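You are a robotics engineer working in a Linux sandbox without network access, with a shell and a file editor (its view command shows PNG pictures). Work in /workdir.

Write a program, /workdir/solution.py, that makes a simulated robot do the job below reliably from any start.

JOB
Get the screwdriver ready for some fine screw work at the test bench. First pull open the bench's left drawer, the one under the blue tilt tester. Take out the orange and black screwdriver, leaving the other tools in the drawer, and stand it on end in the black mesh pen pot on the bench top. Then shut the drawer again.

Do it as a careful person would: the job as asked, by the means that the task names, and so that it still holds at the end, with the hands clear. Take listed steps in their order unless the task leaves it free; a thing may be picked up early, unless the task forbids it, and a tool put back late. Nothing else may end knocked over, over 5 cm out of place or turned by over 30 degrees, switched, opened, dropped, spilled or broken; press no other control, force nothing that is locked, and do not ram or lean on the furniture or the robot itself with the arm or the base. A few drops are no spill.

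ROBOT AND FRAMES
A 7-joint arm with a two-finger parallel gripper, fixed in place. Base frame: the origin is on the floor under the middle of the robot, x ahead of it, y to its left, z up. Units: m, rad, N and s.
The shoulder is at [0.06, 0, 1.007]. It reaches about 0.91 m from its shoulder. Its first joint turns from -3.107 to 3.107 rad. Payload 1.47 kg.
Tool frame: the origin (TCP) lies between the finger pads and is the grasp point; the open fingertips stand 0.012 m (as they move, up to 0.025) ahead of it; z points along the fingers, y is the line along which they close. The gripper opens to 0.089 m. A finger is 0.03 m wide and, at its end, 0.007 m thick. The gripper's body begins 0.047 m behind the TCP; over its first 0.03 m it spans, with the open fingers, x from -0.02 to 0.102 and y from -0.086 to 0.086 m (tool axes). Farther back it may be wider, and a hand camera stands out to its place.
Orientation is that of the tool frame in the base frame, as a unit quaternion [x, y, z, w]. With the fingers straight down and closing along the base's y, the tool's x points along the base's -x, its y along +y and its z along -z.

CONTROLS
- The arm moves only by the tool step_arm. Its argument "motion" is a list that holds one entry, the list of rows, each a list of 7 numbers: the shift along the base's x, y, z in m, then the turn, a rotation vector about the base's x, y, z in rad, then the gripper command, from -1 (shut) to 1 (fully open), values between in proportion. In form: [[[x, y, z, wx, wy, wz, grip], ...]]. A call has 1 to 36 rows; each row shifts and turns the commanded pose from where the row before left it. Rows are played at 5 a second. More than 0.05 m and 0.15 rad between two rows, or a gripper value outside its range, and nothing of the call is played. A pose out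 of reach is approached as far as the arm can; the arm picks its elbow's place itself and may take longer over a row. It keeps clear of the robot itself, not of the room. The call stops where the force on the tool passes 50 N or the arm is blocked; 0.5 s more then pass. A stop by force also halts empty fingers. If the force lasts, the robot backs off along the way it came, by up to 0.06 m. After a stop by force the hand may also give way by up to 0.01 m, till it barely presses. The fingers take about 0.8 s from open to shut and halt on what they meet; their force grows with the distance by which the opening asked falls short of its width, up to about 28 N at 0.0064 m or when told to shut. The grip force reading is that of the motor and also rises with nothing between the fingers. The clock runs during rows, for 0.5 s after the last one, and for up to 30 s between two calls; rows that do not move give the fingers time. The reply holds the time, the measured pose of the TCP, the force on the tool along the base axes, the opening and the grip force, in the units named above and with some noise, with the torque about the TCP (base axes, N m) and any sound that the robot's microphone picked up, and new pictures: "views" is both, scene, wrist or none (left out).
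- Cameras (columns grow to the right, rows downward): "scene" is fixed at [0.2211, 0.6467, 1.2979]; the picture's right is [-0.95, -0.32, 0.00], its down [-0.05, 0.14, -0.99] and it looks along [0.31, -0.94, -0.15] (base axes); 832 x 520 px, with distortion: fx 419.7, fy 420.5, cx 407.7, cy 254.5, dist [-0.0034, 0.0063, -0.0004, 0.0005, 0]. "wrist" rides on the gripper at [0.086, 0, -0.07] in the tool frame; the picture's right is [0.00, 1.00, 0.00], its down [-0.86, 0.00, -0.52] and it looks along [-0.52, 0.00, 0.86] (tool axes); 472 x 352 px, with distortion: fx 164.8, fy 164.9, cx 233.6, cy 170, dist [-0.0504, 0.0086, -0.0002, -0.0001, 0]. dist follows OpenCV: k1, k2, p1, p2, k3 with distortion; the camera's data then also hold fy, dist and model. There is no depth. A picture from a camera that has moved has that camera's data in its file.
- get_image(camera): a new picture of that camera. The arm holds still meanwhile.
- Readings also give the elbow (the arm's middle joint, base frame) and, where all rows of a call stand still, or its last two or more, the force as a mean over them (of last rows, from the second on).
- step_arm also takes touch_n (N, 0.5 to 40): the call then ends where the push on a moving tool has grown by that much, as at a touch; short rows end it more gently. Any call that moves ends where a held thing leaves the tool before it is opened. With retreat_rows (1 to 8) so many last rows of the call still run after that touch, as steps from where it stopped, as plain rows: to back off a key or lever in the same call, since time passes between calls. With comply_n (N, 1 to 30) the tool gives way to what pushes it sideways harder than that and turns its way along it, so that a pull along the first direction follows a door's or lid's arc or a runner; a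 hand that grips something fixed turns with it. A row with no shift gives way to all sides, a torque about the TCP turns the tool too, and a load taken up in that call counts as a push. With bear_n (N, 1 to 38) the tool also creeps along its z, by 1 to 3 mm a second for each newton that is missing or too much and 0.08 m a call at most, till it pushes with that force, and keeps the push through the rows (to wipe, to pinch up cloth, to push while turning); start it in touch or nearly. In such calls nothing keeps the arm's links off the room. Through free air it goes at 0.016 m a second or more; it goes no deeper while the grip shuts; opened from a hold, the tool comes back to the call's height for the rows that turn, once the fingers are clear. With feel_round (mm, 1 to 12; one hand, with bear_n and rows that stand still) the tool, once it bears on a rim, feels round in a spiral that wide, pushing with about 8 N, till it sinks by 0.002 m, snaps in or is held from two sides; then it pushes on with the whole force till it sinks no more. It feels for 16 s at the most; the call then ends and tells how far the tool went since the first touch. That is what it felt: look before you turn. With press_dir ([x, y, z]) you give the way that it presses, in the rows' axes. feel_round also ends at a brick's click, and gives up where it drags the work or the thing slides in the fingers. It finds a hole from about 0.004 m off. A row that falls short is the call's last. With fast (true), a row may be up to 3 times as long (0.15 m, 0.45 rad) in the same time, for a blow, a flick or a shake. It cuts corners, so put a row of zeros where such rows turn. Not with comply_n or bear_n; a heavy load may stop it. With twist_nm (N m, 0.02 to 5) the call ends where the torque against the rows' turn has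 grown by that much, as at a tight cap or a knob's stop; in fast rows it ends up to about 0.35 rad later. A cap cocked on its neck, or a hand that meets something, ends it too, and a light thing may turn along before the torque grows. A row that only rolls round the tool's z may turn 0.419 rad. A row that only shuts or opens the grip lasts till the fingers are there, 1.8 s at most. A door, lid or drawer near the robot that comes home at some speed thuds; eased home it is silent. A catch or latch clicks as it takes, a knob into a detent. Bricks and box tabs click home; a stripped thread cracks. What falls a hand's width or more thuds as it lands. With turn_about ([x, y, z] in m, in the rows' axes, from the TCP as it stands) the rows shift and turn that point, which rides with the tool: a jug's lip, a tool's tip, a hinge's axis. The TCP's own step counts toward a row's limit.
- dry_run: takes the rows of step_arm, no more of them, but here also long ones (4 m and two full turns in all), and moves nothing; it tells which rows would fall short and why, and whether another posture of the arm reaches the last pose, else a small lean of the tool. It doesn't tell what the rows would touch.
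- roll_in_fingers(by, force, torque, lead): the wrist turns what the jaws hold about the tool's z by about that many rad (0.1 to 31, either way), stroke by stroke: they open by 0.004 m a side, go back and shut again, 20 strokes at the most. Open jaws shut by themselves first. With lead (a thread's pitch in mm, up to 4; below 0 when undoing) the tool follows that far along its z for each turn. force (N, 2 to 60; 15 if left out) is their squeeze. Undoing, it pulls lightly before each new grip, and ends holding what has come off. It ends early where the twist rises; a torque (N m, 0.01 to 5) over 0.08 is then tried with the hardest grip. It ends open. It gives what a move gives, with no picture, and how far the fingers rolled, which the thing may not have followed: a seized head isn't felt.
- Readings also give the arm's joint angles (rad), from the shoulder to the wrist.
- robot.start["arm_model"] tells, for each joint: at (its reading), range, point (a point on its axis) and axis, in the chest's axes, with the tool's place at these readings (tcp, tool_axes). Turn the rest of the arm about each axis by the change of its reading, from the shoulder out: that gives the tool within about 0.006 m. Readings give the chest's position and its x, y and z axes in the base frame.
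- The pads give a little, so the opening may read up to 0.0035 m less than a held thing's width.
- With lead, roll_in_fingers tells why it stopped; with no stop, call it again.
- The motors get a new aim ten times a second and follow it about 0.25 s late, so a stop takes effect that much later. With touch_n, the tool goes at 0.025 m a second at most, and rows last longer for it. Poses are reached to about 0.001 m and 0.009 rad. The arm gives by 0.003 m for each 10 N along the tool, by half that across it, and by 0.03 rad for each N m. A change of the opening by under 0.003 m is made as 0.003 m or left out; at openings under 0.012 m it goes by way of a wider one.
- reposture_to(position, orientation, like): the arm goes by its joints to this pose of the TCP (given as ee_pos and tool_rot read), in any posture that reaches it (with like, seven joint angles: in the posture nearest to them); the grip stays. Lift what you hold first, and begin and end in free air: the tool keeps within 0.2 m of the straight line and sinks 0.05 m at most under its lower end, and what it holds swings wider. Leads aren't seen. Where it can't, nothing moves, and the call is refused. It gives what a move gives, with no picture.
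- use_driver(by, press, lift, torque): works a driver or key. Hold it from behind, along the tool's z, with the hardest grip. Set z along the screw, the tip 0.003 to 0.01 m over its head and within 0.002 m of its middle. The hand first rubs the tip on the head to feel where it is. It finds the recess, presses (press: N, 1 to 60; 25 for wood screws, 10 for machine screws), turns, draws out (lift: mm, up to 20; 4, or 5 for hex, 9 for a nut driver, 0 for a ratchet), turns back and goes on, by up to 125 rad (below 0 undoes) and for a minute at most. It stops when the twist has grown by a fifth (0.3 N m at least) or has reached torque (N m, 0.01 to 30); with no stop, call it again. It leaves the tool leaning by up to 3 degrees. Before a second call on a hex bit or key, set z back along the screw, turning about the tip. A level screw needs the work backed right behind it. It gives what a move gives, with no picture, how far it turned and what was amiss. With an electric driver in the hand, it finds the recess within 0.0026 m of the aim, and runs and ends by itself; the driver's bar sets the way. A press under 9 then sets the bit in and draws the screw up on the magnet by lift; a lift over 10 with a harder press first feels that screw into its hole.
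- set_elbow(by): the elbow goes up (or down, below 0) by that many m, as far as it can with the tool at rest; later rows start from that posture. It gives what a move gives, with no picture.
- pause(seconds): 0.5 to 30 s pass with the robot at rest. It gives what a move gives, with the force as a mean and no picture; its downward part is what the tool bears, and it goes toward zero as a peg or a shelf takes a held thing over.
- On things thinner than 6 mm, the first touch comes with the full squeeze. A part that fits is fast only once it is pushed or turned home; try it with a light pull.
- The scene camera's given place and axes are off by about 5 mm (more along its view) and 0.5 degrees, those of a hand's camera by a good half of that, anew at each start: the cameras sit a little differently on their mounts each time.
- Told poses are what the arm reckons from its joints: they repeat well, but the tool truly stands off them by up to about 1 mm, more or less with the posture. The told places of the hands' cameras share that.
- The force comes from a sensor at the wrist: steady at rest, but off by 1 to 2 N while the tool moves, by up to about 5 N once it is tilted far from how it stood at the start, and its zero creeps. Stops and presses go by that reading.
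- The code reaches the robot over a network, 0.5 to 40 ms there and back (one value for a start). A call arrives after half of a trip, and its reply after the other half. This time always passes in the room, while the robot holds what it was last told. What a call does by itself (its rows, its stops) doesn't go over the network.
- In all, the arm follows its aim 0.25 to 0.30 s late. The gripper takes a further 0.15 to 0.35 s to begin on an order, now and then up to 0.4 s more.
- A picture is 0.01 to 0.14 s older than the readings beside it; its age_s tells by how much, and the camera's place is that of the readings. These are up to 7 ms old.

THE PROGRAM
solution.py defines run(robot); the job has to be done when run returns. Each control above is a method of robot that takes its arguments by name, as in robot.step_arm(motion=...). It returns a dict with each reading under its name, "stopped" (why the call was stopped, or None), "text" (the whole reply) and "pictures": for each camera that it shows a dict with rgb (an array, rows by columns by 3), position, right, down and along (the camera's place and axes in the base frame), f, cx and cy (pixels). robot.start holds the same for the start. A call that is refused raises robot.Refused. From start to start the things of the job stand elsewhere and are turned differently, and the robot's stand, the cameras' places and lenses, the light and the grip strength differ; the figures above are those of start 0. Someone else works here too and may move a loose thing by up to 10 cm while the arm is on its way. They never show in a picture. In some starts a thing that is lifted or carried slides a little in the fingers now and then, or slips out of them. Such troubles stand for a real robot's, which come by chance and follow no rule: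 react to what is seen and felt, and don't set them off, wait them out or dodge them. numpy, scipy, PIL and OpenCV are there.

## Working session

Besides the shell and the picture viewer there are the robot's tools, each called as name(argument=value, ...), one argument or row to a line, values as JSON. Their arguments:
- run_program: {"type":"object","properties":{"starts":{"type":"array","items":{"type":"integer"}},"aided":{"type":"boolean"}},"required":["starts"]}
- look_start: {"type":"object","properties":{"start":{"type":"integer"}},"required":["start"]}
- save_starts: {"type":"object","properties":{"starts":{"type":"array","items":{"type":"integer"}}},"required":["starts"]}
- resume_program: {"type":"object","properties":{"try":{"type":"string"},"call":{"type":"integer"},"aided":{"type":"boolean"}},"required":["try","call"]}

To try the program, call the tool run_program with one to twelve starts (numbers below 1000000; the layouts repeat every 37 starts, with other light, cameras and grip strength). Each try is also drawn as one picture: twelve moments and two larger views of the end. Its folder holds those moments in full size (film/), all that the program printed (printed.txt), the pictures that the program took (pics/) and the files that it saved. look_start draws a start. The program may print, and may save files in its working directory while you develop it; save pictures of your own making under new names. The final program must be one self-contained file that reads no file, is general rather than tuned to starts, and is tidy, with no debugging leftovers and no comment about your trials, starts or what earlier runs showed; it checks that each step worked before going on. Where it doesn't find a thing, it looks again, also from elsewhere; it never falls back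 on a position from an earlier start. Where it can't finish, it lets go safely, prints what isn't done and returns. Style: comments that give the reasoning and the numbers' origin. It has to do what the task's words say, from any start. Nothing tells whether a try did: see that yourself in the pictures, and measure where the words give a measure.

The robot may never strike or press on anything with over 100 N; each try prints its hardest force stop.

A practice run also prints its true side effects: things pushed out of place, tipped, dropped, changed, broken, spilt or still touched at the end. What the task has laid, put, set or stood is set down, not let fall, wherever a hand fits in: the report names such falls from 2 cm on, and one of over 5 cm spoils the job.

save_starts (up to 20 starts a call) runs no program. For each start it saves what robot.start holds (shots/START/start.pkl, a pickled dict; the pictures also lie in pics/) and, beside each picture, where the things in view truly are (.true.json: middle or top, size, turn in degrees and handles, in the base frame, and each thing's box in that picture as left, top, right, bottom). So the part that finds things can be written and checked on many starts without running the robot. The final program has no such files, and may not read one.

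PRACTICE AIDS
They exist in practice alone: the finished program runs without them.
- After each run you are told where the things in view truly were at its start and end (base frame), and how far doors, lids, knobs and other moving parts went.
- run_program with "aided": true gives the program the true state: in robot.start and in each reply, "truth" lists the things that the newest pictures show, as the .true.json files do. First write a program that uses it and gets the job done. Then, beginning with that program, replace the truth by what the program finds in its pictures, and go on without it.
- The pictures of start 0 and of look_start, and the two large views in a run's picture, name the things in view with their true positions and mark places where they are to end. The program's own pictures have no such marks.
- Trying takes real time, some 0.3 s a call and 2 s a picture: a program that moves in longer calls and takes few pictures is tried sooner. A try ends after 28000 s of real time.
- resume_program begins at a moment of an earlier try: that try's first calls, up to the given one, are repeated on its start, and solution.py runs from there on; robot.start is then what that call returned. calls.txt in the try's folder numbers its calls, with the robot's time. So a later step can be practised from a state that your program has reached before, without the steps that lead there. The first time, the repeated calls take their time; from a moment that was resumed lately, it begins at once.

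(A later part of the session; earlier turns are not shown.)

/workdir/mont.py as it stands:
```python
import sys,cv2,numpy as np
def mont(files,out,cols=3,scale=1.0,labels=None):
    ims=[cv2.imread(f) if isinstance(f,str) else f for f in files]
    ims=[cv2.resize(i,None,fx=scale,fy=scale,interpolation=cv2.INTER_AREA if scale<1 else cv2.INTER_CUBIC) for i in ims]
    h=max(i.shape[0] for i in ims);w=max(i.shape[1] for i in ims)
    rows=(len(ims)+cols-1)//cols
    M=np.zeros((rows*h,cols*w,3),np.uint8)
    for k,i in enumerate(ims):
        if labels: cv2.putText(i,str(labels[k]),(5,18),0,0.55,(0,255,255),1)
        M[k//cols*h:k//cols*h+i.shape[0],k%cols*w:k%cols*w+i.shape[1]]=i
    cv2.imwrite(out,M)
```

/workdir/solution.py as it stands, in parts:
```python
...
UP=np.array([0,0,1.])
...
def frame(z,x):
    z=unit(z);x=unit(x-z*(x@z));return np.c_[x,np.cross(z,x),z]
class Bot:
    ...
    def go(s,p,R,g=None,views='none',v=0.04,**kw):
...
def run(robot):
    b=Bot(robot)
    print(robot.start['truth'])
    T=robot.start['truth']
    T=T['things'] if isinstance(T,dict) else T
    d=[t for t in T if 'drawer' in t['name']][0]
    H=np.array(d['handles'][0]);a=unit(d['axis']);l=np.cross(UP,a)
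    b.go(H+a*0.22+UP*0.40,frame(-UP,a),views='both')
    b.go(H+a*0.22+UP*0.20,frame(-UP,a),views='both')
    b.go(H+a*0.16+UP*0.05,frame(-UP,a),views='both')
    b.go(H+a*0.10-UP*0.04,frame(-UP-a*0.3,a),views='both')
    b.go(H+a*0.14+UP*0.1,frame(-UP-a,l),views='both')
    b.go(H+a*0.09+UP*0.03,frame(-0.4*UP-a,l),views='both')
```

run_program(
  starts=[0],
  aided=true,
)

```text
start 0: the program ran to its end; ended at 10 s after 6 calls; force stops 0; side effects: none; picture: runs/003_start0/film.png
truly, at the start (base frame, m): left test bench drawer middle [0.731, -0.469, 0.778], slid to 0.0 (shut 0.0, open 0.415); pen pot middle [0.506, -0.463, 0.949], turned -45.0 degrees
truly, at the end (base frame, m): left test bench drawer middle [0.731, -0.469, 0.778], slid to 0.0 (shut 0.0, open 0.415); pen pot middle [0.506, -0.463, 0.949], turned -45.0 degrees; return key middle [0.793, -0.276, 0.943], slid to -0.0 (shut 0.0, open 0.005); start key middle [0.835, -0.234, 0.943], slid to -0.0 (shut 0.0, open 0.005); tilt plate middle [0.815, -0.415, 0.978], turned to -0.0 degrees (shut 0.0, open 45.0); tilt tester power switch middle [0.878, -0.192, 0.945], turned to -7.0 degrees (shut -7.0, open 7.0); zero key middle [0.432, -0.637, 0.948], slid to -0.0 (shut 0.0, open 0.005)
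truly, parts that move: left test bench drawer slides from 0 (shut) to 415 (open) mm: 0 at the start, 0 to 0 on the way, 0 at the end; return key slides from 0 (shut) to 5 (open) mm: -0 at the start, -0 to -0 on the way, -0 at the end; start key slides from 0 (shut) to 5 (open) mm: -0 at the start, -0 to -0 on the way, -0 at the end; tilt tester power switch turns from -7 (shut) to 7 (open) degrees: -7 at the start, -7 to -7 on the way, -7 at the end; tilt plate turns from 0 (shut) to 45 (open) degrees: -0 at the start, -0 to -0 on the way, -0 at the end; zero key slides from 0 (shut) to 5 (open) mm: -0 at the start, -0 to -0 on the way, -0 at the end
458, -0.1843, 0.9977] | tool_rot: [0.383, 0.924, 0.001, 0.0] | contact_force: [0.3, -0.4, -0.2] | wrist_torque: [0.05, 0.05, -0.01] | width: 0.0888 | finger_force: 0.0 | joint angles: [-2.292, -1.299, 1.079, 2.016, 1.096, 1.871, 2.62] | elbow: [0.2769, 0.1769, 1.11] | joints allow a turn about the tool's z of: [0.524, -6.283] | chest position: [-0.0001, 0.0, 1.0069] | chest axes: [[1.0, 0.0, -0.0001], [0.0, 1.0, 0.0], [0.0001, 0.0, 1.0]]
go [ 0.489 -0.227  0.848] err [ 0.     -0.0001  0.001 ] t: 5.0 | ee_pos: [0.4889, -0.227, 0.849] | tool_rot: [0.383, 0.924, 0.001, -0.001] | contact_force: [0.2, -0.1, 0.2] | wrist_torque: [0.01, 0.03, -0.01] | width: 0.0888 | finger_force: 0.1 | joint angles: [-2.405, -1.433, 1.415, 2.03, 1.379, 1.649, 2.615] | elbow: [0.309, 0.156, 1.0548] | joints allow a turn about the tool's z of: [0.349, -6.283] | chest position: [-0.0001, 0.0, 1.0069] | chest axes: [[1.0, 0.0, 0.0], [0.0, 1.0, 0.0], [0.0, 0.0, 1.0]]
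go [ 0.531 -0.269  0.758] err [-0.0005 -0.      0.0003] t: 6.2 | ee_pos: [0.5308, -0.2693, 0.7583] | tool_rot: [0.378, 0.915, -0.055, 0.134] | contact_force: [0.9, -0.1, 0.5] | wrist_torque: [-0.01, 0.13, -0.03] | width: 0.0888 | finger_force: 0.0 | joint angles: [-2.374, -1.613, 1.628, 2.089, 1.789, 1.293, 2.578] | elbow: [0.307, 0.166, 0.9921] | joints allow a turn about the tool's z of: [0.349, -5.585] | chest position: [-0.0001, 0.0, 1.0069] | chest axes: [[1.0, 0.0, 0.0], [0.0, 1.0, 0.0], [0.0, 0.0, 1.0]]
go [ 0.503 -0.241  0.898] err [0.0003 0.0011 0.    ] t: 9.2 | ee_pos: [0.5033, -0.2399, 0.898] | tool_rot: [-0.357, 0.851, -0.356, 0.147] | contact_force: [1.5, 1.0, 0.9] | wrist_torque: [-0.05, 0.21, -0.19] | width: 0.0888 | finger_force: 0.1 | joint angles: [-1.943, -1.655, 1.489, 2.506, 1.988, 1.012, 0.941] | elbow: [0.215, 0.2531, 0.9869] | joints allow a turn about the tool's z of: [2.269, -4.014] | chest position: [-0.0001, 0.0, 1.0069] | chest axes: [[1.0, 0.0, 0.0], [0.0, 1.0, 0.0], [0.0, 0.0, 1.0]]
go [ 0.538 -0.276  0.828] err [-0.0002 -0.0012 -0.0005] t: 10.4 | ee_pos: [0.5382, -0.2776, 0.8275] | tool_rot: [-0.312, 0.768, -0.516, 0.218] | contact_force: [1.4, 0.6, 1.5] | wrist_torque: [0.08, 0.18, -0.22] | width: 0.0888 | finger_force: 0.1 | joint angles: [-1.998, -1.815, 1.864, 2.314, 2.803, 0.538, 0.635] | elbow: [0.2221, 0.2348, 0.9211] | joints allow a turn about the tool's z of: [2.967, -3.84] | chest position: [-0.0001, 0.0, 1.0069] | chest axes: [[1.0, 0.0, 0.0], [0.0, 1.0, 0.0], [0.0, 0.0, 1.0]]
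```

```bash
cd /workdir; ls -R runs/003_start0 | head -60; head -c 1500 runs/003_start0/printed.txt; python3 -c "
from mont import *
import glob
f=sorted(glob.glob('runs/003_start0/pics/*wrist.png'));print(f)
mont(f[-6:],'v/a.png',2,2)
"
```

```text
runs/003_start0:
calls.txt
film
film.png
pics
printed.txt
solution.py

runs/003_start0/film:
00_0s.png
01_2s.png
02_2s.png
03_4s.png
04_5s.png
05_5s.png
06_6s.png
07_6s.png
08_9s.png
09_10s.png
10_10s.png
11_10s.png

runs/003_start0/pics:
000_scene.json
000_scene.png
000_wrist.json
000_wrist.png
001_scene.json
001_scene.png
001_wrist.json
001_wrist.png
002_scene.json
002_scene.png
002_wrist.json
002_wrist.png
003_scene.json
003_scene.png
003_wrist.json
003_wrist.png
004_scene.json
004_scene.png
004_wrist.json
004_wrist.png
005_scene.json
005_scene.png
005_wrist.json
005_wrist.png
006_scene.json
006_scene.png
006_wrist.json
006_wrist.png
[{'name': 'left test bench drawer', 'centre': [0.731, -0.469, 0.778], 'handles': [[0.602, -0.34, 0.798]], 'moves': 'slides', 'axis': [-0.71, 0.71, 0.0], 'now': 0.0, 'shut_open': [0.0, 0.415]}, {'name': 'pen pot', 'centre': [0.506, -0.463, 0.949], 'size': [0.08, 0.08, 0.098], 'yaw': -45.0, 'tilt': 0, 'foot_top_z': [0.9, 0.998]}]
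go [ 0.446 -0.184  1.198] err [0.0006 0.0002 0.    ] t: 1.8 | ee_pos: [0.447, -0.1842, 1.198] | tool_rot: [0.383, 0.924, -0.001, 0.001] | contact_force: [0.5, 0.1, 0.3] | wrist_torque: [-0.01, 0.07, 0.01] | width: 0.0888 | finger_force: 0.1 | joint angles: [-2.494, -0.906, 0.965, 1.363, 0.901, 2.169, 2.78] | elbow: [0.2551, 0.093, 1.2109] | joints allow a turn about the tool's z of: [0.349, -6.283] | chest position: [-0.0001, 0.0, 1.0069] | chest axes: [[1.0, -0.0001, 0.0], [0.0001, 1.0, -0.0001], [0.0, 0.0001, 1.0]]
go [ 0.446 -0.184  0.998] err [-0.0006  0.0001 -0.0003] t: 3.5 | ee_pos: [0.4458, -0.1843, 0.9977] | tool_rot: [0.383, 0.924, 0.001, 0.0] | contact_force: [0.3, -0.4, -0.2] | wrist_torque: [0.05, 0.05, -0.01] | width: 0.0888 | finger_force: 0.0 | joint angles: [-2.292, -1.299, 1.079, 2.016, 1.096, 1.871, 2.62] | elbow: [0.2769, 0.1769, 1.11] | joints allow a turn about the tool's z of: [0.524, -6.283] | chest position: [-0.0001, 0.0, 1.0069] | chest axes: [[1.0, 0.0, -0.0001], [0.0, 1.0, 0.0], [0.0001, 0.0, 1.0]]
go [ 0.489 -0.227  0.848] err [ 0.     -0.0001  0.001 ] t: 5.0 | ee_pos: [0.4889, -0.227, 0.849] | tool_rot: [0.383, 0.924, 0.00['runs/003_start0/pics/000_wrist.png', 'runs/003_start0/pics/001_wrist.png', 'runs/003_start0/pics/002_wrist.png', 'runs/003_start0/pics/003_wrist.png', 'runs/003_start0/pics/004_wrist.png', 'runs/003_start0/pics/005_wrist.png', 'runs/003_start0/pics/006_wrist.png']
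```

View /workdir/v/a.png

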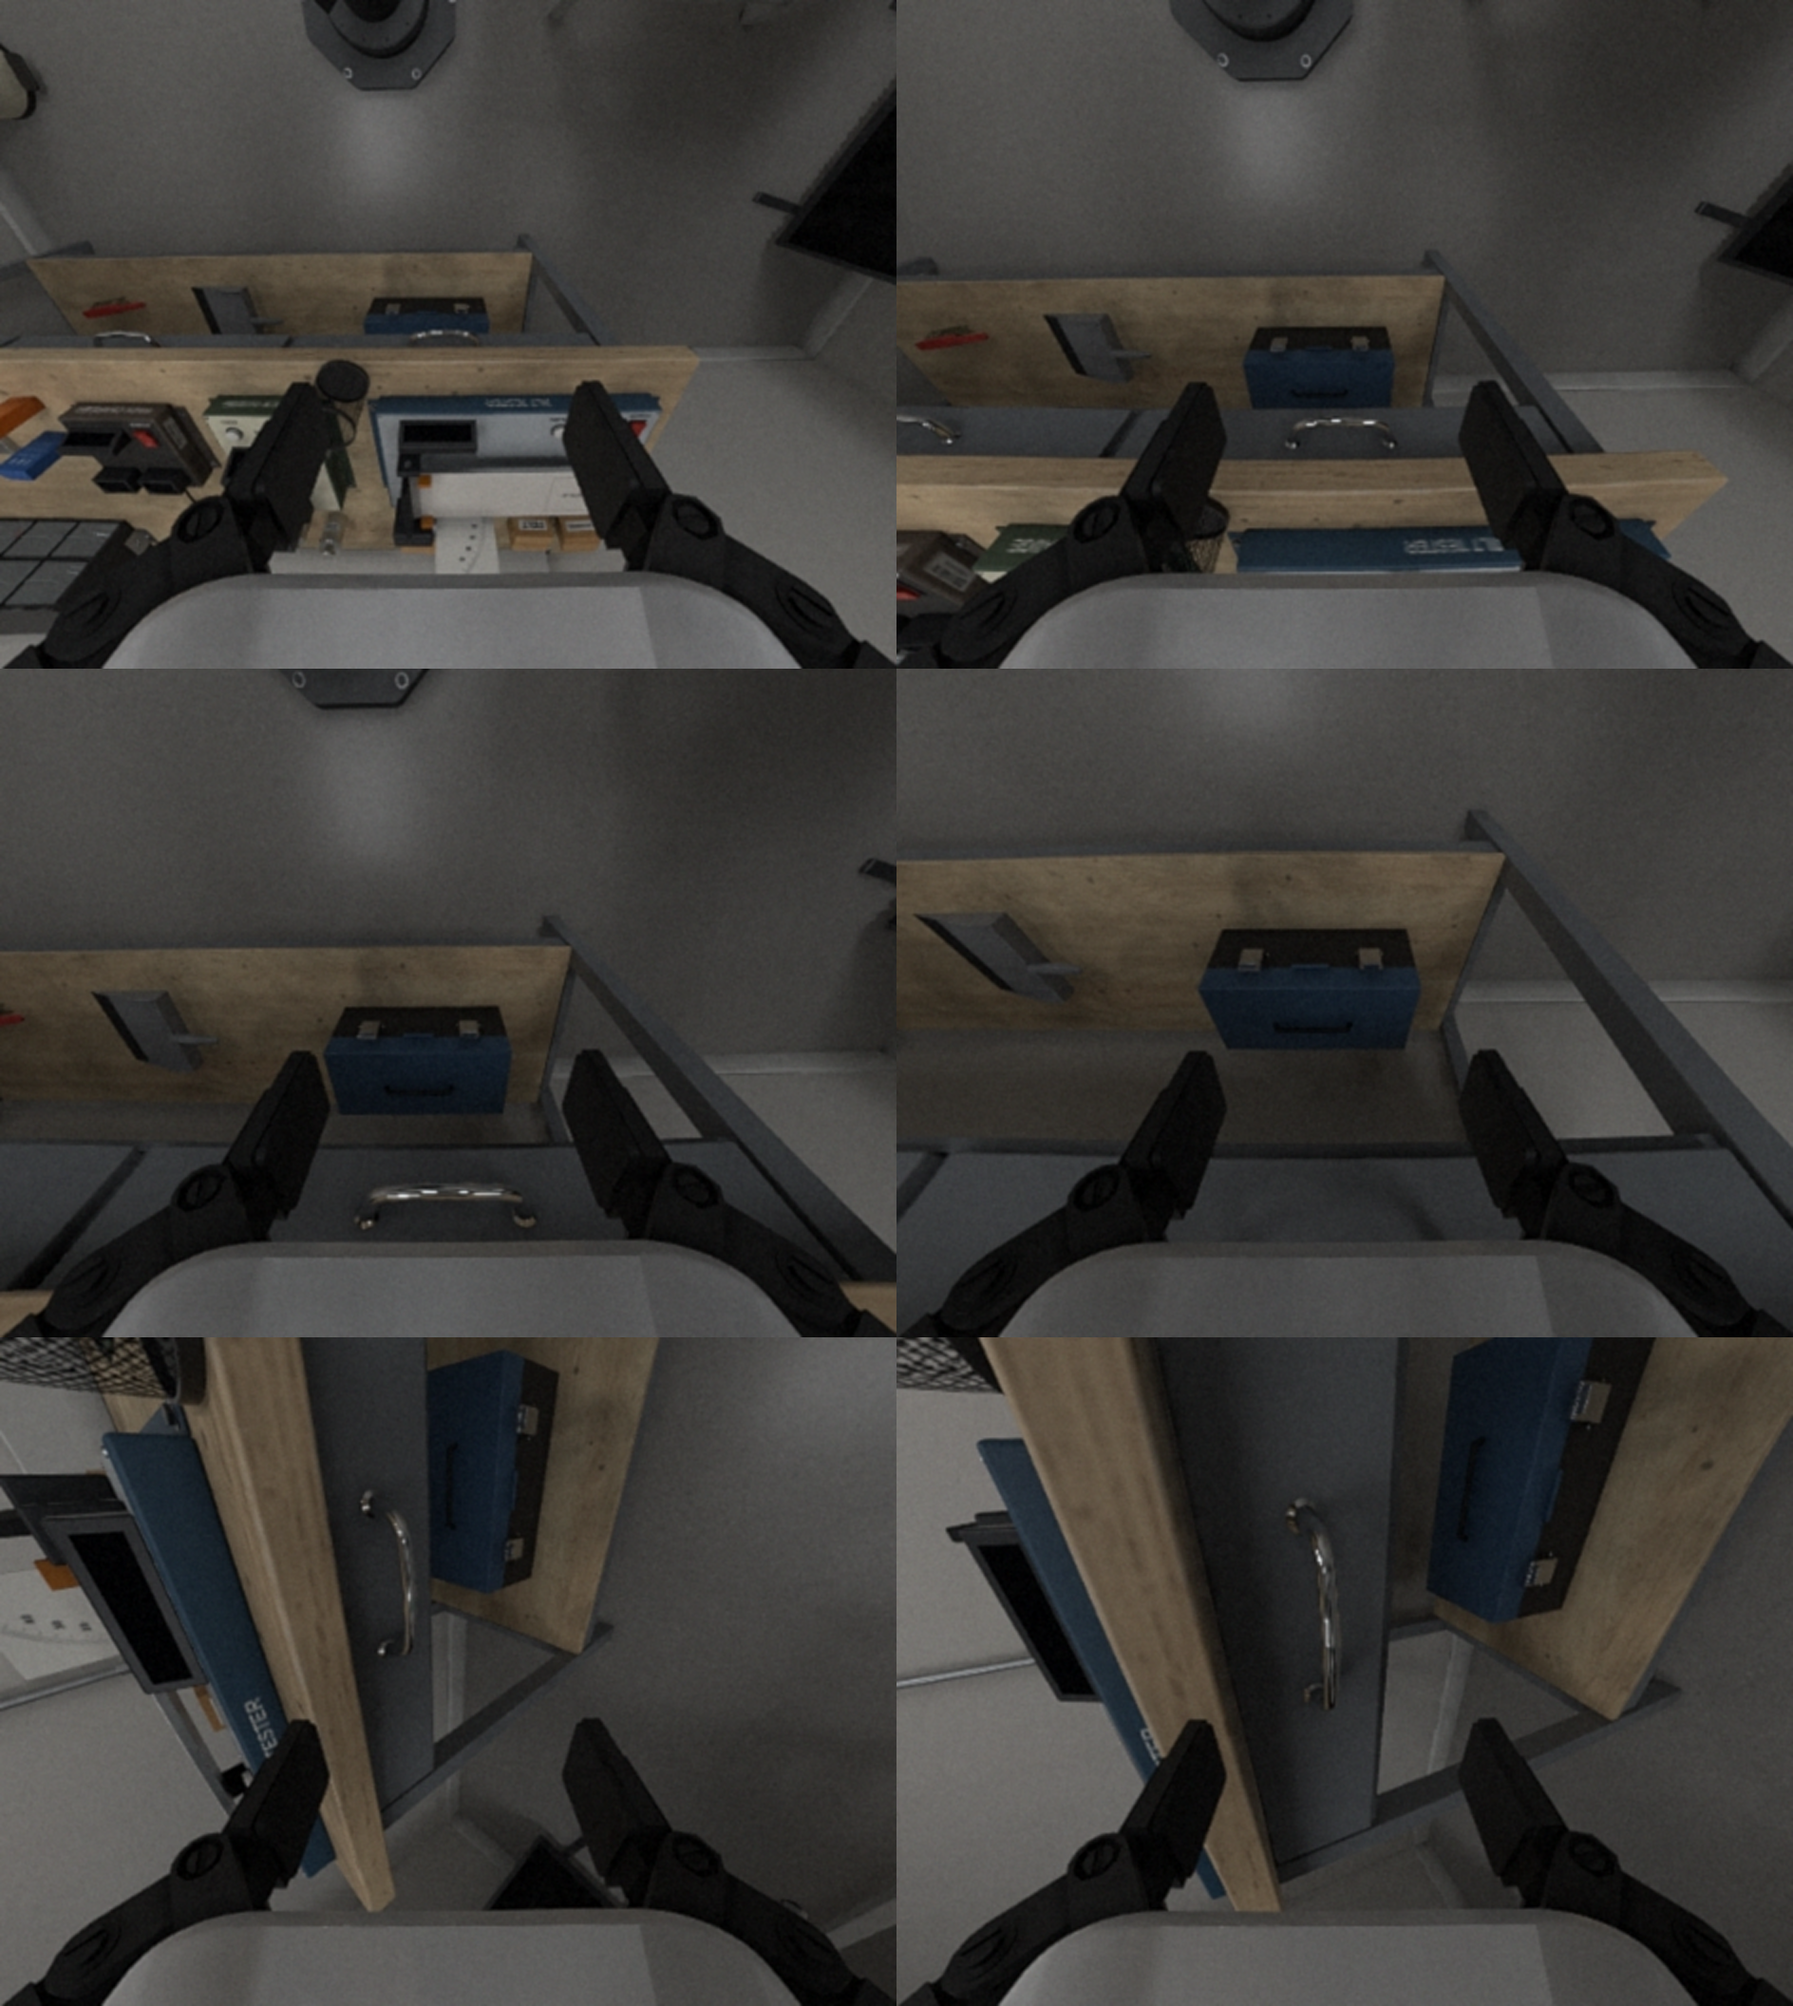

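View /workdir/runs/003_start0/film.png

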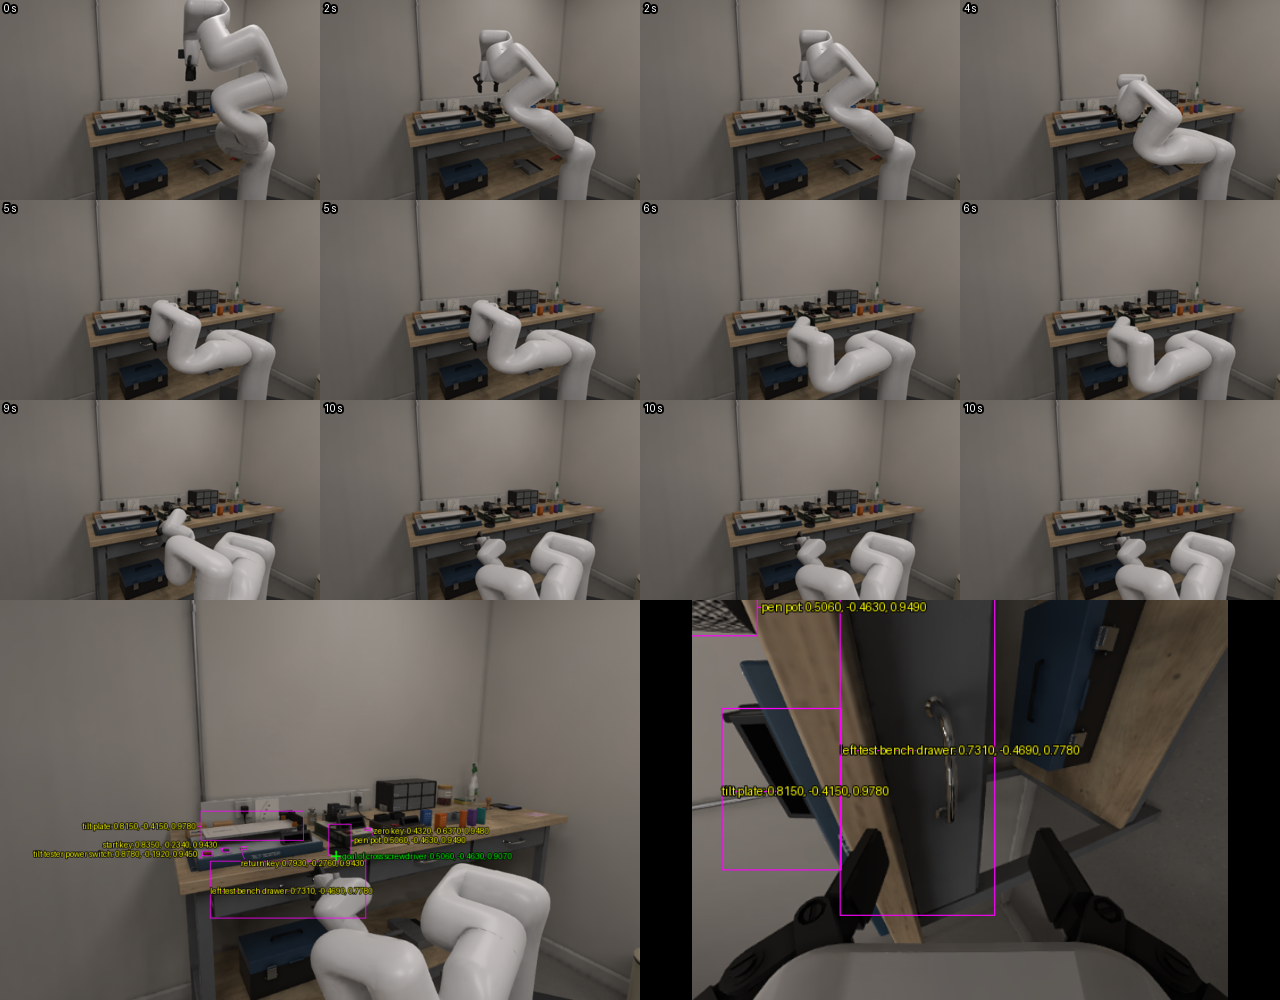

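```bash
cd /workdir; cat > cam.py <<'E'
import numpy as np, json, cv2
class Cam:
    def __init__(s,d):
        s.p=np.array(d['position'],float);s.R=np.array([d['right'],d['down'],d['along']],float)
        s.K=np.array([[d['f'],0,d['cx']],[0,d.get('fy',d['f']),d['cy']],[0,0,1]]);s.D=np.array(d.get('dist',[0]*5),float)
        s.rgb=d.get('rgb')
    @staticmethod
    def load(base):
        d=json.load(open(base+'.json'));d['rgb']=cv2.imread(base+'.png')[...,::-1].copy();return Cam(d)
    def ray(s,uv):
        n=cv2.undistortPointsIter(np.array(uv,float).reshape(-1,1,2),s.K,s.D,None,None,(3,50,1e-9)).reshape(-1,2)
        r=np.c_[n,np.ones(len(n))]@s.R
        return r/np.linalg.norm(r,axis=1)[:,None]
    def proj(s,P):
        c=(np.asarray(P,float)-s.p)@s.R.T;x=c[...,0]/c[...,2];y=c[...,1]/c[...,2];r=x*x+y*y
        k1,k2,p1,p2,k3=s.D;f=1+r*(k1+r*(k2+r*k3))
        return np.stack([s.K[0,0]*(x*f+2*p1*x*y+p2*(r+2*x*x))+s.K[0,2],s.K[1,1]*(y*f+p1*(r+2*y*y)+2*p2*x*y)+s.K[1,2]],-1)
def tri(obs):
    A=np.zeros((3,3));b=np.zeros(3)
    for c,uv in obs:
        r=c.ray([uv])[0];M=np.eye(3)-np.outer(r,r);A+=M;b+=M@c.p
    return np.linalg.solve(A,b)
def ortho(c,o,ex,ey,xr,yr,res):
    xs=np.arange(xr[0],xr[1],res);ys=np.arange(yr[0],yr[1],res)
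    P=o+xs[None,:,None]*ex+ys[:,None,None]*ey
    uv=c.proj(P).astype(np.float32); uv[((P-c.p)@c.R[2])<=0.01]=-10
    return cv2.remap(c.rgb,uv[...,0],uv[...,1],cv2.INTER_CUBIC)
E
python3 -c "
from cam import *
np.set_printoptions(precision=4,suppress=True)
C={i:Cam.load(f'runs/003_start0/pics/00{i}_wrist') for i in range(1,7)}
H=np.array([0.602,-0.34,0]);a=np.array([-1,1,0])/2**.5;l=np.cross([0,0,1],a);B=np.array([l,a,[0,0,1]])
k=1888/1820/2
def px(i,x,y): 
    j=i-1; return (C[i],((x*k-472*(j%2))-.25,(y*k-352*(j//2))-.25))
def t(n,*o): 
    o=[px(*x) for x in o];P=tri(o);print(n,B@(P-H),[np.round(c.proj(P)-uv,1) for c,uv in o])
t('footR',(2,1311,450),(3,371,1240),(5,373,1526),(6,1317,1537))
t('footL',(2,1412,450),(3,533,1238),(5,391,1673),(6,1333,1719))
t('corner top',(1,710,368),(2,1755,487))
t('corner bot',(1,698,352),(2,1732,459),(5,400,1922))
t('tester R top',(1,378,420),(2,1256,573),(5,106,1460),(6,995,1463))
t('drawer bot R',(2,1148,418),(3,137,1167),(4,948,1172))
t('drawer bot L',(2,1537,413),(3,710,1160),(5,440,1795),(6,1395,1850))
"
python3 - <<'E'
import re
s=open('/workdir/solution.py').read()
s=s[:s.index("    b.go(H+a*0.22+UP*0.40")]+'''
    b.go(H+a*0.22+UP*0.30,frame(-UP,a))
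    b.go(H+a*0.14+UP*0.1,frame(-UP-a,l),g=-0.1)
    R=frame(-0.4*UP-a,l)
    b.go(H-R[:,2]*0.06,R,views='wrist')
    b.go(H+R[:,2]*0.003,R,views='both',v=0.01)
    b.go(b.p,R,g=-1,views='both')
    b.go(b.p+a*0.10,R,views='both',v=0.01,comply_n=8)
    b.go(b.p+a*0.10,b.R,views='both',v=0.015,comply_n=8)
    b.go(b.p+a*0.08,b.R,views='both',v=0.015,comply_n=8)
    b.go(b.p,b.R,g=-0.1)
    b.go(b.p-b.R[:,2]*0.04,b.R)
    b.go(b.p+UP*0.16,frame(-UP,l),g=1,views='both')
    b.go(H+a*0.2+UP*0.2,frame(-UP,a),views='both')
    print(b.last['truth'])
    b.go(H+a*0.14+UP*0.1,frame(-UP+a*0.3,a),views='both')
    print(b.last['truth'])
'''
open('/workdir/solution.py','w').write(s)
E
```

```text
footR [ 0.0644 -0.0404  0.8014] [array([-0.2,  1. ]), array([-0.6, -1.4]), array([ 0.5, -0.2]), array([-0.2,  1.7])]
footL [-0.0666 -0.0422  0.7992] [array([-0.2,  0.5]), array([-0.6, -1.8]), array([-0.4,  0.8]), array([-0.2,  0. ])]
corner top [-0.4018  0.0089  0.8936] [array([ 0.7, -0.6]), array([-1.3,  0.6])]
corner bot [-0.4047  0.0116  0.8606] [array([1. , 0.5]), array([-3.3, -0.1]), array([0.7, 1.2])]
tester R top [ 0.1036 -0.0502  0.9381] [array([ 1.3, -0.5]), array([-1.6,  2. ]), array([ 1. , -2.4]), array([0.7, 1.1])]
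drawer bot R [ 0.3147 -0.0467  0.7416] [array([0.4, 0.5]), array([-0.2, -0.1]), array([-0.9, -0.6])]
drawer bot L [-0.2481 -0.021   0.7523] [array([-0.4, -0.9]), array([4.3, 0.5]), array([ 1.1, -3.7]), array([-2.8,  1. ])]
```

run_program(
  starts=[2],
  aided=true,
)

```text
start 2: the program ran to its end; ended at 33 s after 13 calls; force stops 0; side effects: none; picture: runs/004_start2/film.png
truly, at the start (base frame, m): left test bench drawer middle [0.135, -0.899, 0.778], slid to 0.0 (shut 0.0, open 0.415); pen pot middle [-0.02, -0.735, 0.949], turned -90.0 degrees
truly, at the end (base frame, m): left test bench drawer middle [0.135, -0.624, 0.778], slid to 0.2752 (shut 0.0, open 0.415); cross screwdriver middle [0.253, -0.665, 0.762], turned 46.0 degrees; pen pot middle [-0.02, -0.735, 0.949], turned -90.0 degrees; pliers middle [-0.045, -0.67, 0.755], turned -84.0 degrees; thin hex key middle [0.078, -0.801, 0.749], turned -88.0 degrees; thick hex key middle [0.193, -0.816, 0.749], turned -92.0 degrees; tilt plate middle [0.233, -0.92, 0.978], turned to -0.0 degrees (shut 0.0, open 45.0)
truly, parts that move: left test bench drawer slides from 0 (shut) to 415 (open) mm: 0 at the start, 0 to 275.2 on the way, 275.2 at the end; return key slides from 0 (shut) to 5 (open) mm: -0 at the start, -0 to -0 on the way, -0 at the end; start key slides from 0 (shut) to 5 (open) mm: -0 at the start, -0 to -0 on the way, -0 at the end; tilt plate turns from 0 (shut) to 45 (open) degrees: -0 at the start, -0 to -0 on the way, -0 at the end; tilt tester power switch turns from -7 (shut) to 7 (open) degrees: -7 at the start, -7 to -7 on the way, -7 at the end; gauge pad slides from 0 (shut) to 20 (open) mm: -0 at the start, -0 to -0 on the way, -0 at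 the end
0, 'tilt': 0, 'foot_top_z': [0.9, 0.998]}, {'name': 'pliers', 'centre': [-0.045, -0.67, 0.755], 'size': [0.173, 0.04, 0.016], 'yaw': -84.0, 'tilt': 1, 'foot_top_z': [0.745, 0.764], 'handles': [[-0.041, -0.629, 0.754]]}, {'name': 'thin hex key', 'centre': [0.078, -0.801, 0.749], 'size': [0.076, 0.029, 0.003], 'yaw': -88.0, 'tilt': 0, 'foot_top_z': [0.747, 0.75], 'handles': [[0.065, -0.794, 0.749]]}, {'name': 'thick hex key', 'centre': [0.193, -0.816, 0.749], 'size': [0.095, 0.036, 0.005], 'yaw': -92.0, 'tilt': 0, 'foot_top_z': [0.747, 0.752], 'handles': [[0.178, -0.806, 0.749]]}, {'name': 'tilt plate', 'centre': [0.233, -0.92, 0.978], 'moves': 'turns', 'axis': [0.0, -1.0, 0.0], 'pivot': [0.08, -0.9, 0.976], 'now': -0.0, 'shut_open': [0.0, 45.0]}]
go [ 0.135 -0.576  0.898] err [-0.0001  0.      0.0022] t: 32.6 | ee_pos: [0.1349, -0.576, 0.9002] | tool_rot: [0.699, 0.7, 0.104, -0.1] | contact_force: [0.2, 0.2, 0.5] | wrist_torque: [-0.04, 0.04, 0.01] | width: 0.0888 | finger_force: 0.0 | joint angles: [-0.826, 1.096, -1.293, 1.143, 0.939, 1.815, 2.81] | elbow: [0.204, -0.2309, 1.1279] | joints allow a turn about the tool's z of: [0.175, -6.283] | chest position: [-0.0001, 0.0001, 1.007] | chest axes: [[1.0, 0.0, 0.0], [0.0, 1.0, 0.0], [0.0, 0.0, 1.0]]
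[{'name': 'left test bench drawer', 'centre': [0.135, -0.624, 0.778], 'handles': [[0.135, -0.441, 0.798]], 'moves': 'slides', 'axis': [0.0, 1.0, 0.0], 'now': 0.2752, 'shut_open': [0.0, 0.415]}, {'name': 'cross screwdriver', 'centre': [0.253, -0.665, 0.762], 'size': [0.204, 0.034, 0.031], 'yaw': 46.0, 'tilt': 0, 'foot_top_z': [0.747, 0.778], 'handles': [[0.214, -0.706, 0.762]]}, {'name': 'pen pot', 'centre': [-0.02, -0.735, 0.949], 'size': [0.08, 0.08, 0.098], 'yaw': -90.0, 'tilt': 0, 'foot_top_z': [0.9, 0.998]}, {'name': 'pliers', 'centre': [-0.045, -0.67, 0.755], 'size': [0.173, 0.04, 0.016], 'yaw': -84.0, 'tilt': 1, 'foot_top_z': [0.745, 0.764], 'handles': [[-0.041, -0.629, 0.754]]}, {'name': 'thin hex key', 'centre': [0.078, -0.801, 0.749], 'size': [0.076, 0.029, 0.003], 'yaw': -88.0, 'tilt': 0, 'foot_top_z': [0.747, 0.75], 'handles': [[0.065, -0.794, 0.749]]}, {'name': 'thick hex key', 'centre': [0.193, -0.816, 0.749], 'size': [0.095, 0.036, 0.005], 'yaw': -92.0, 'tilt': 0, 'foot_top_z': [0.747, 0.752], 'handles': [[0.178, -0.806, 0.749]]}, {'name': 'tilt plate', 'centre': [0.233, -0.92, 0.978], 'moves': 'turns', 'axis': [0.0, -1.0, 0.0], 'pivot': [0.08, -0.9, 0.976], 'now': -0.0, 'shut_open': [0.0, 45.0]}]
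```

```bash
cd /workdir; cut -c1-330 runs/004_start2/printed.txt | grep ^go; python3 -c "
from mont import *
import glob
f=sorted(glob.glob('runs/004_start2/pics/*wrist.png'));print(f)
mont(f[1:],'v/a.png',3,1.3)
"
```

```text
go [ 0.135 -0.496  1.098] err [ 0.0012 -0.0002  0.0002] t: 4.2 | ee_pos: [0.1362, -0.4962, 1.0982] | tool_rot: [0.706, 0.708, 0.001, -0.001] | contact_force: [0.5, -0.3, -0.3] | wrist_torque: [0.04, 0.05, 0.01] | width: 0.0888 | finger_force: 0.0 | joint angles: [-0.251, 0.328, -1.403, 1.545, 0.323, 1.545, 3.054] | elbow: [0.147
go [ 0.135 -0.576  0.898] err [-0.0004  0.0011 -0.0004] t: 8.2 | ee_pos: [0.1346, -0.5749, 0.8976] | tool_rot: [0.003, 0.924, -0.383, 0.002] | contact_force: [-0.9, -0.5, -1.0] | wrist_torque: [-0.06, -0.1, 0.1] | width: 0.0403 | finger_force: 0.0 | joint angles: [-0.831, 0.276, -0.599, 2.403, 0.003, -0.265, 1.796] | elbow: [0.1
go [ 0.135 -0.66   0.82 ] err [ 0.0003 -0.0007 -0.0008] t: 10.2 | ee_pos: [0.1353, -0.661, 0.8195] | tool_rot: [-0.003, 0.829, -0.56, 0.001] | contact_force: [-1.6, -1.4, -1.6] | wrist_torque: [-0.14, -0.09, 0.23] | width: 0.0403 | finger_force: 0.1 | joint angles: [-1.004, 0.934, -0.478, 2.063, 0.11, -0.918, 1.953] | elbow: [0.
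go [ 0.135 -0.719  0.797] err [0.     0.0055 0.0026] t: 12.2 | ee_pos: [0.135, -0.7133, 0.7995] | tool_rot: [0.001, 0.822, -0.57, -0.001] | contact_force: [-1.9, 7.1, 1.1] | wrist_torque: [-0.53, -0.12, 0.24] | width: 0.0413 | finger_force: 1.5 | joint angles: [-1.072, 1.091, -0.456, 1.801, 0.134, -0.84, 1.955] | elbow: [0.1751,
go [ 0.135 -0.713  0.8  ] err [-0.0002 -0.0016 -0.0008] t: 13.6 | ee_pos: [0.1348, -0.7149, 0.7987] | tool_rot: [0.002, 0.827, -0.562, 0.0] | contact_force: [-2.0, 11.6, 1.7] | wrist_torque: [-1.09, -0.09, 0.08] | width: 0.0112 | finger_force: 24.6 | joint angles: [-1.077, 1.08, -0.452, 1.801, 0.12, -0.817, 1.958] | elbow: [0.17
go [ 0.135 -0.615  0.799] err [ 0.0001 -0.004   0.    ] t: 16.2 | ee_pos: [0.1349, -0.6189, 0.7987] | tool_rot: [0.001, 0.832, -0.556, 0.001] | contact_force: [-0.9, -3.9, 1.0] | wrist_torque: [-0.14, -0.31, 0.0] | width: 0.0112 | finger_force: 25.3 | joint angles: [-0.997, 0.929, -0.429, 2.187, 0.157, -1.03, 1.927] | elbow: [0.
go [ 0.135 -0.519  0.799] err [-0.0001 -0.0008  0.0002] t: 18.2 | ee_pos: [0.1348, -0.5197, 0.7989] | tool_rot: [0.001, 0.831, -0.557, 0.002] | contact_force: [-0.8, -4.2, 3.2] | wrist_torque: [-0.11, -0.28, -0.03] | width: 0.0112 | finger_force: 25.3 | joint angles: [-0.929, 0.853, -0.386, 2.51, 0.234, -1.269, 1.922] | elbow: [
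go [ 0.135 -0.44   0.799] err [-0.0002  0.      0.    ] t: 20.0 | ee_pos: [0.1346, -0.4397, 0.7989] | tool_rot: [0.0, 0.831, -0.557, 0.002] | contact_force: [0.1, -3.7, 4.4] | wrist_torque: [-0.07, -0.24, -0.14] | width: 0.0112 | finger_force: 25.3 | joint angles: [-0.885, 0.85, -0.318, 2.728, 0.325, -1.471, 1.96] | elbow: [0.20
go [ 0.135 -0.44   0.799] err [-0.0001  0.0001 -0.0001] t: 22.0 | ee_pos: [0.1345, -0.4396, 0.7988] | tool_rot: [0.002, 0.831, -0.557, 0.002] | contact_force: [-1.4, -1.5, -1.4] | mean force: [-1.37, -1.66, -0.99] | wrist_torque: [-0.1, -0.08, 0.19] | width: 0.04 | finger_force: 0.1 | joint angles: [-0.885, 0.852, -0.318, 2.728,
go [ 0.134 -0.403  0.814] err [ 0.0004  0.001  -0.0016] t: 23.0 | ee_pos: [0.1349, -0.4016, 0.8124] | tool_rot: [-0.002, 0.833, -0.553, -0.001] | contact_force: [-1.1, -1.2, -1.3] | wrist_torque: [-0.11, -0.07, 0.15] | width: 0.04 | finger_force: 0.1 | joint angles: [-0.848, 0.798, -0.286, 2.855, 0.379, -1.529, 1.965] | elbow: [
go [ 0.135 -0.402  0.972] err [-0.0001 -0.0001  0.0007] t: 26.4 | ee_pos: [0.1348, -0.4017, 0.9731] | tool_rot: [0.0, 1.0, -0.001, 0.002] | contact_force: [0.6, -0.1, 0.0] | wrist_torque: [0.01, 0.09, -0.01] | width: 0.0888 | finger_force: 0.0 | joint angles: [1.293, 0.229, -2.712, 2.243, 0.11, 1.107, 1.665] | elbow: [0.0861, 0.
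go [ 0.135 -0.516  0.998] err [-0.0002  0.0003 -0.0006] t: 30.6 | ee_pos: [0.1348, -0.5157, 0.9974] | tool_rot: [0.708, 0.706, 0.0, -0.005] | contact_force: [0.5, -0.3, 0.1] | wrist_torque: [0.04, 0.08, 0.01] | width: 0.0888 | finger_force: 0.0 | joint angles: [-0.293, 0.934, -1.698, 1.686, 0.915, 1.607, 2.683] | elbow: [0.2669,
go [ 0.135 -0.576  0.898] err [-0.0001  0.      0.0022] t: 32.6 | ee_pos: [0.1349, -0.576, 0.9002] | tool_rot: [0.699, 0.7, 0.104, -0.1] | contact_force: [0.2, 0.2, 0.5] | wrist_torque: [-0.04, 0.04, 0.01] | width: 0.0888 | finger_force: 0.0 | joint angles: [-0.826, 1.096, -1.293, 1.143, 0.939, 1.815, 2.81] | elbow: [0.204, -0.2
['runs/004_start2/pics/000_wrist.png', 'runs/004_start2/pics/004_wrist.png', 'runs/004_start2/pics/005_wrist.png', 'runs/004_start2/pics/006_wrist.png', 'runs/004_start2/pics/007_wrist.png', 'runs/004_start2/pics/008_wrist.png', 'runs/004_start2/pics/009_wrist.png', 'runs/004_start2/pics/012_wrist.png', 'runs/004_start2/pics/013_wrist.png', 'runs/004_start2/pics/014_wrist.png']
```

View /workdir/v/a.png

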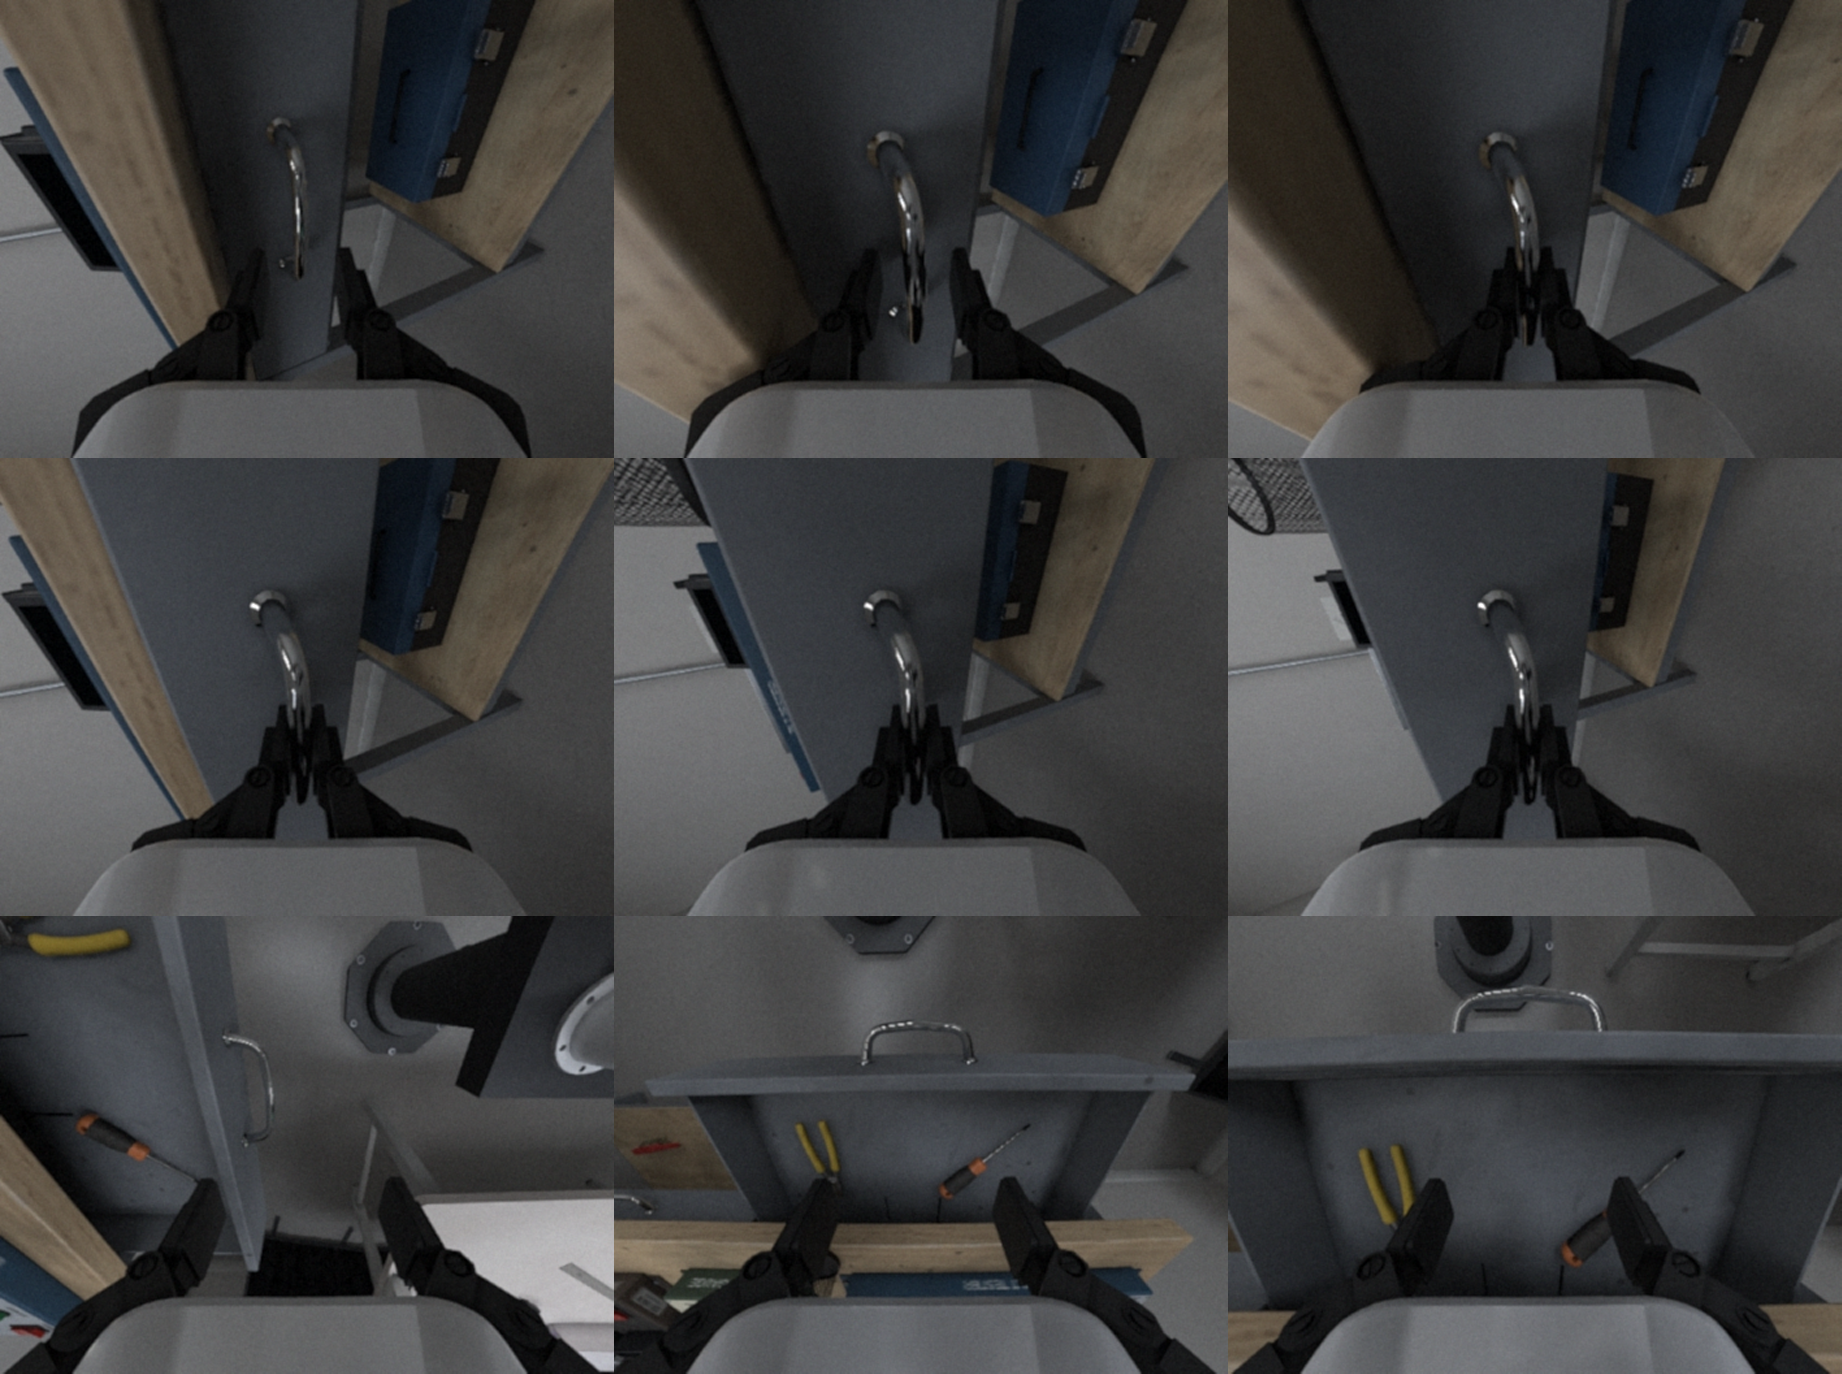

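```bash
cd /workdir; python3 -c "
from cam import *
from mont import *
np.set_printoptions(precision=4,suppress=True)
X,Y,Z=np.eye(3)
def grid(im,xr,yr,res,step=0.05):
    im=np.ascontiguousarray(im[...,::-1]); im=np.clip(im*1.8,0,255).astype(np.uint8)
    for x in np.arange(np.ceil(xr[0]/step)*step,xr[1],step):
        i=int(round((x-xr[0])/res));cv2.line(im,(i,0),(i,8),(0,255,255));cv2.putText(im,'%.2f'%x,(i-14,20),0,0.35,(0,255,255))
    for y in np.arange(np.ceil(yr[0]/step)*step,yr[1],step):
        i=int(round((y-yr[0])/res));cv2.line(im,(0,i),(8,i),(0,255,255));cv2.putText(im,'%.2f'%y,(10,i+4),0,0.35,(0,255,255))
    return im
o=[]
c=Cam.load('shots/15/pics/000_wrist');o.append(grid(ortho(c,Z*0.74,X,Y,(-.35,.35),(-.3,.3),0.001),(-.35,.35),(-.3,.3),0.001))
c=Cam.load('runs/004_start2/pics/013_wrist');H=np.array([0.135,-0.716+.2752,0])
for z in (0.747,0.85,0.798):
  o.append(grid(ortho(c,H+Z*z,-X,Y,(-.35,.35),(-.5,.1),0.001),(-.35,.35),(-.5,.1),0.001))
mont(o,'v/a.png',2)
C={i:Cam.load(f'runs/004_start2/pics/0{i}_wrist') for i in (12,13,14)}
B=np.array([-X,Y,Z])
def px(i,x,y): return (C[i],((x-614*(i-12))/1.3,(y-916)/1.3))
def t(n,*o): 
    o=[px(*x) for x in o];P=tri(o);print(n,B@(P-H),[np.round(c.proj(P)-uv,1) for c,uv in o])
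t('frontL top outer',(12,262,1269),(13,1193,1075))
t('frontL top inner',(12,250,1270),(13,1189,1088))
t('footR',(12,227,1039),(13,864,1063))
t('footL',(12,245,1143),(13,972,1060))
t('tip',(13,1029,1125),(14,1683,1152))
"
```

```text
frontL top outer [-0.2794 -0.0355  0.8585] [array([-2.2, -0.3]), array([ 3.1, -3.5])]
frontL top inner [-0.282  -0.0522  0.8595] [array([-0.5, -0.1]), array([ 0.9, -0.8])]
footR [ 0.0623 -0.0388  0.8166] [array([-1.8, -0.5]), array([ 0.4, -1.5])]
footL [-0.0602 -0.0372  0.8146] [array([-0.5, -0.1]), array([ 0.2, -0.6])]
tip [-0.1853 -0.1549  0.7491] [array([0. , 0.1]), array([-0.1, -0.1])]
```

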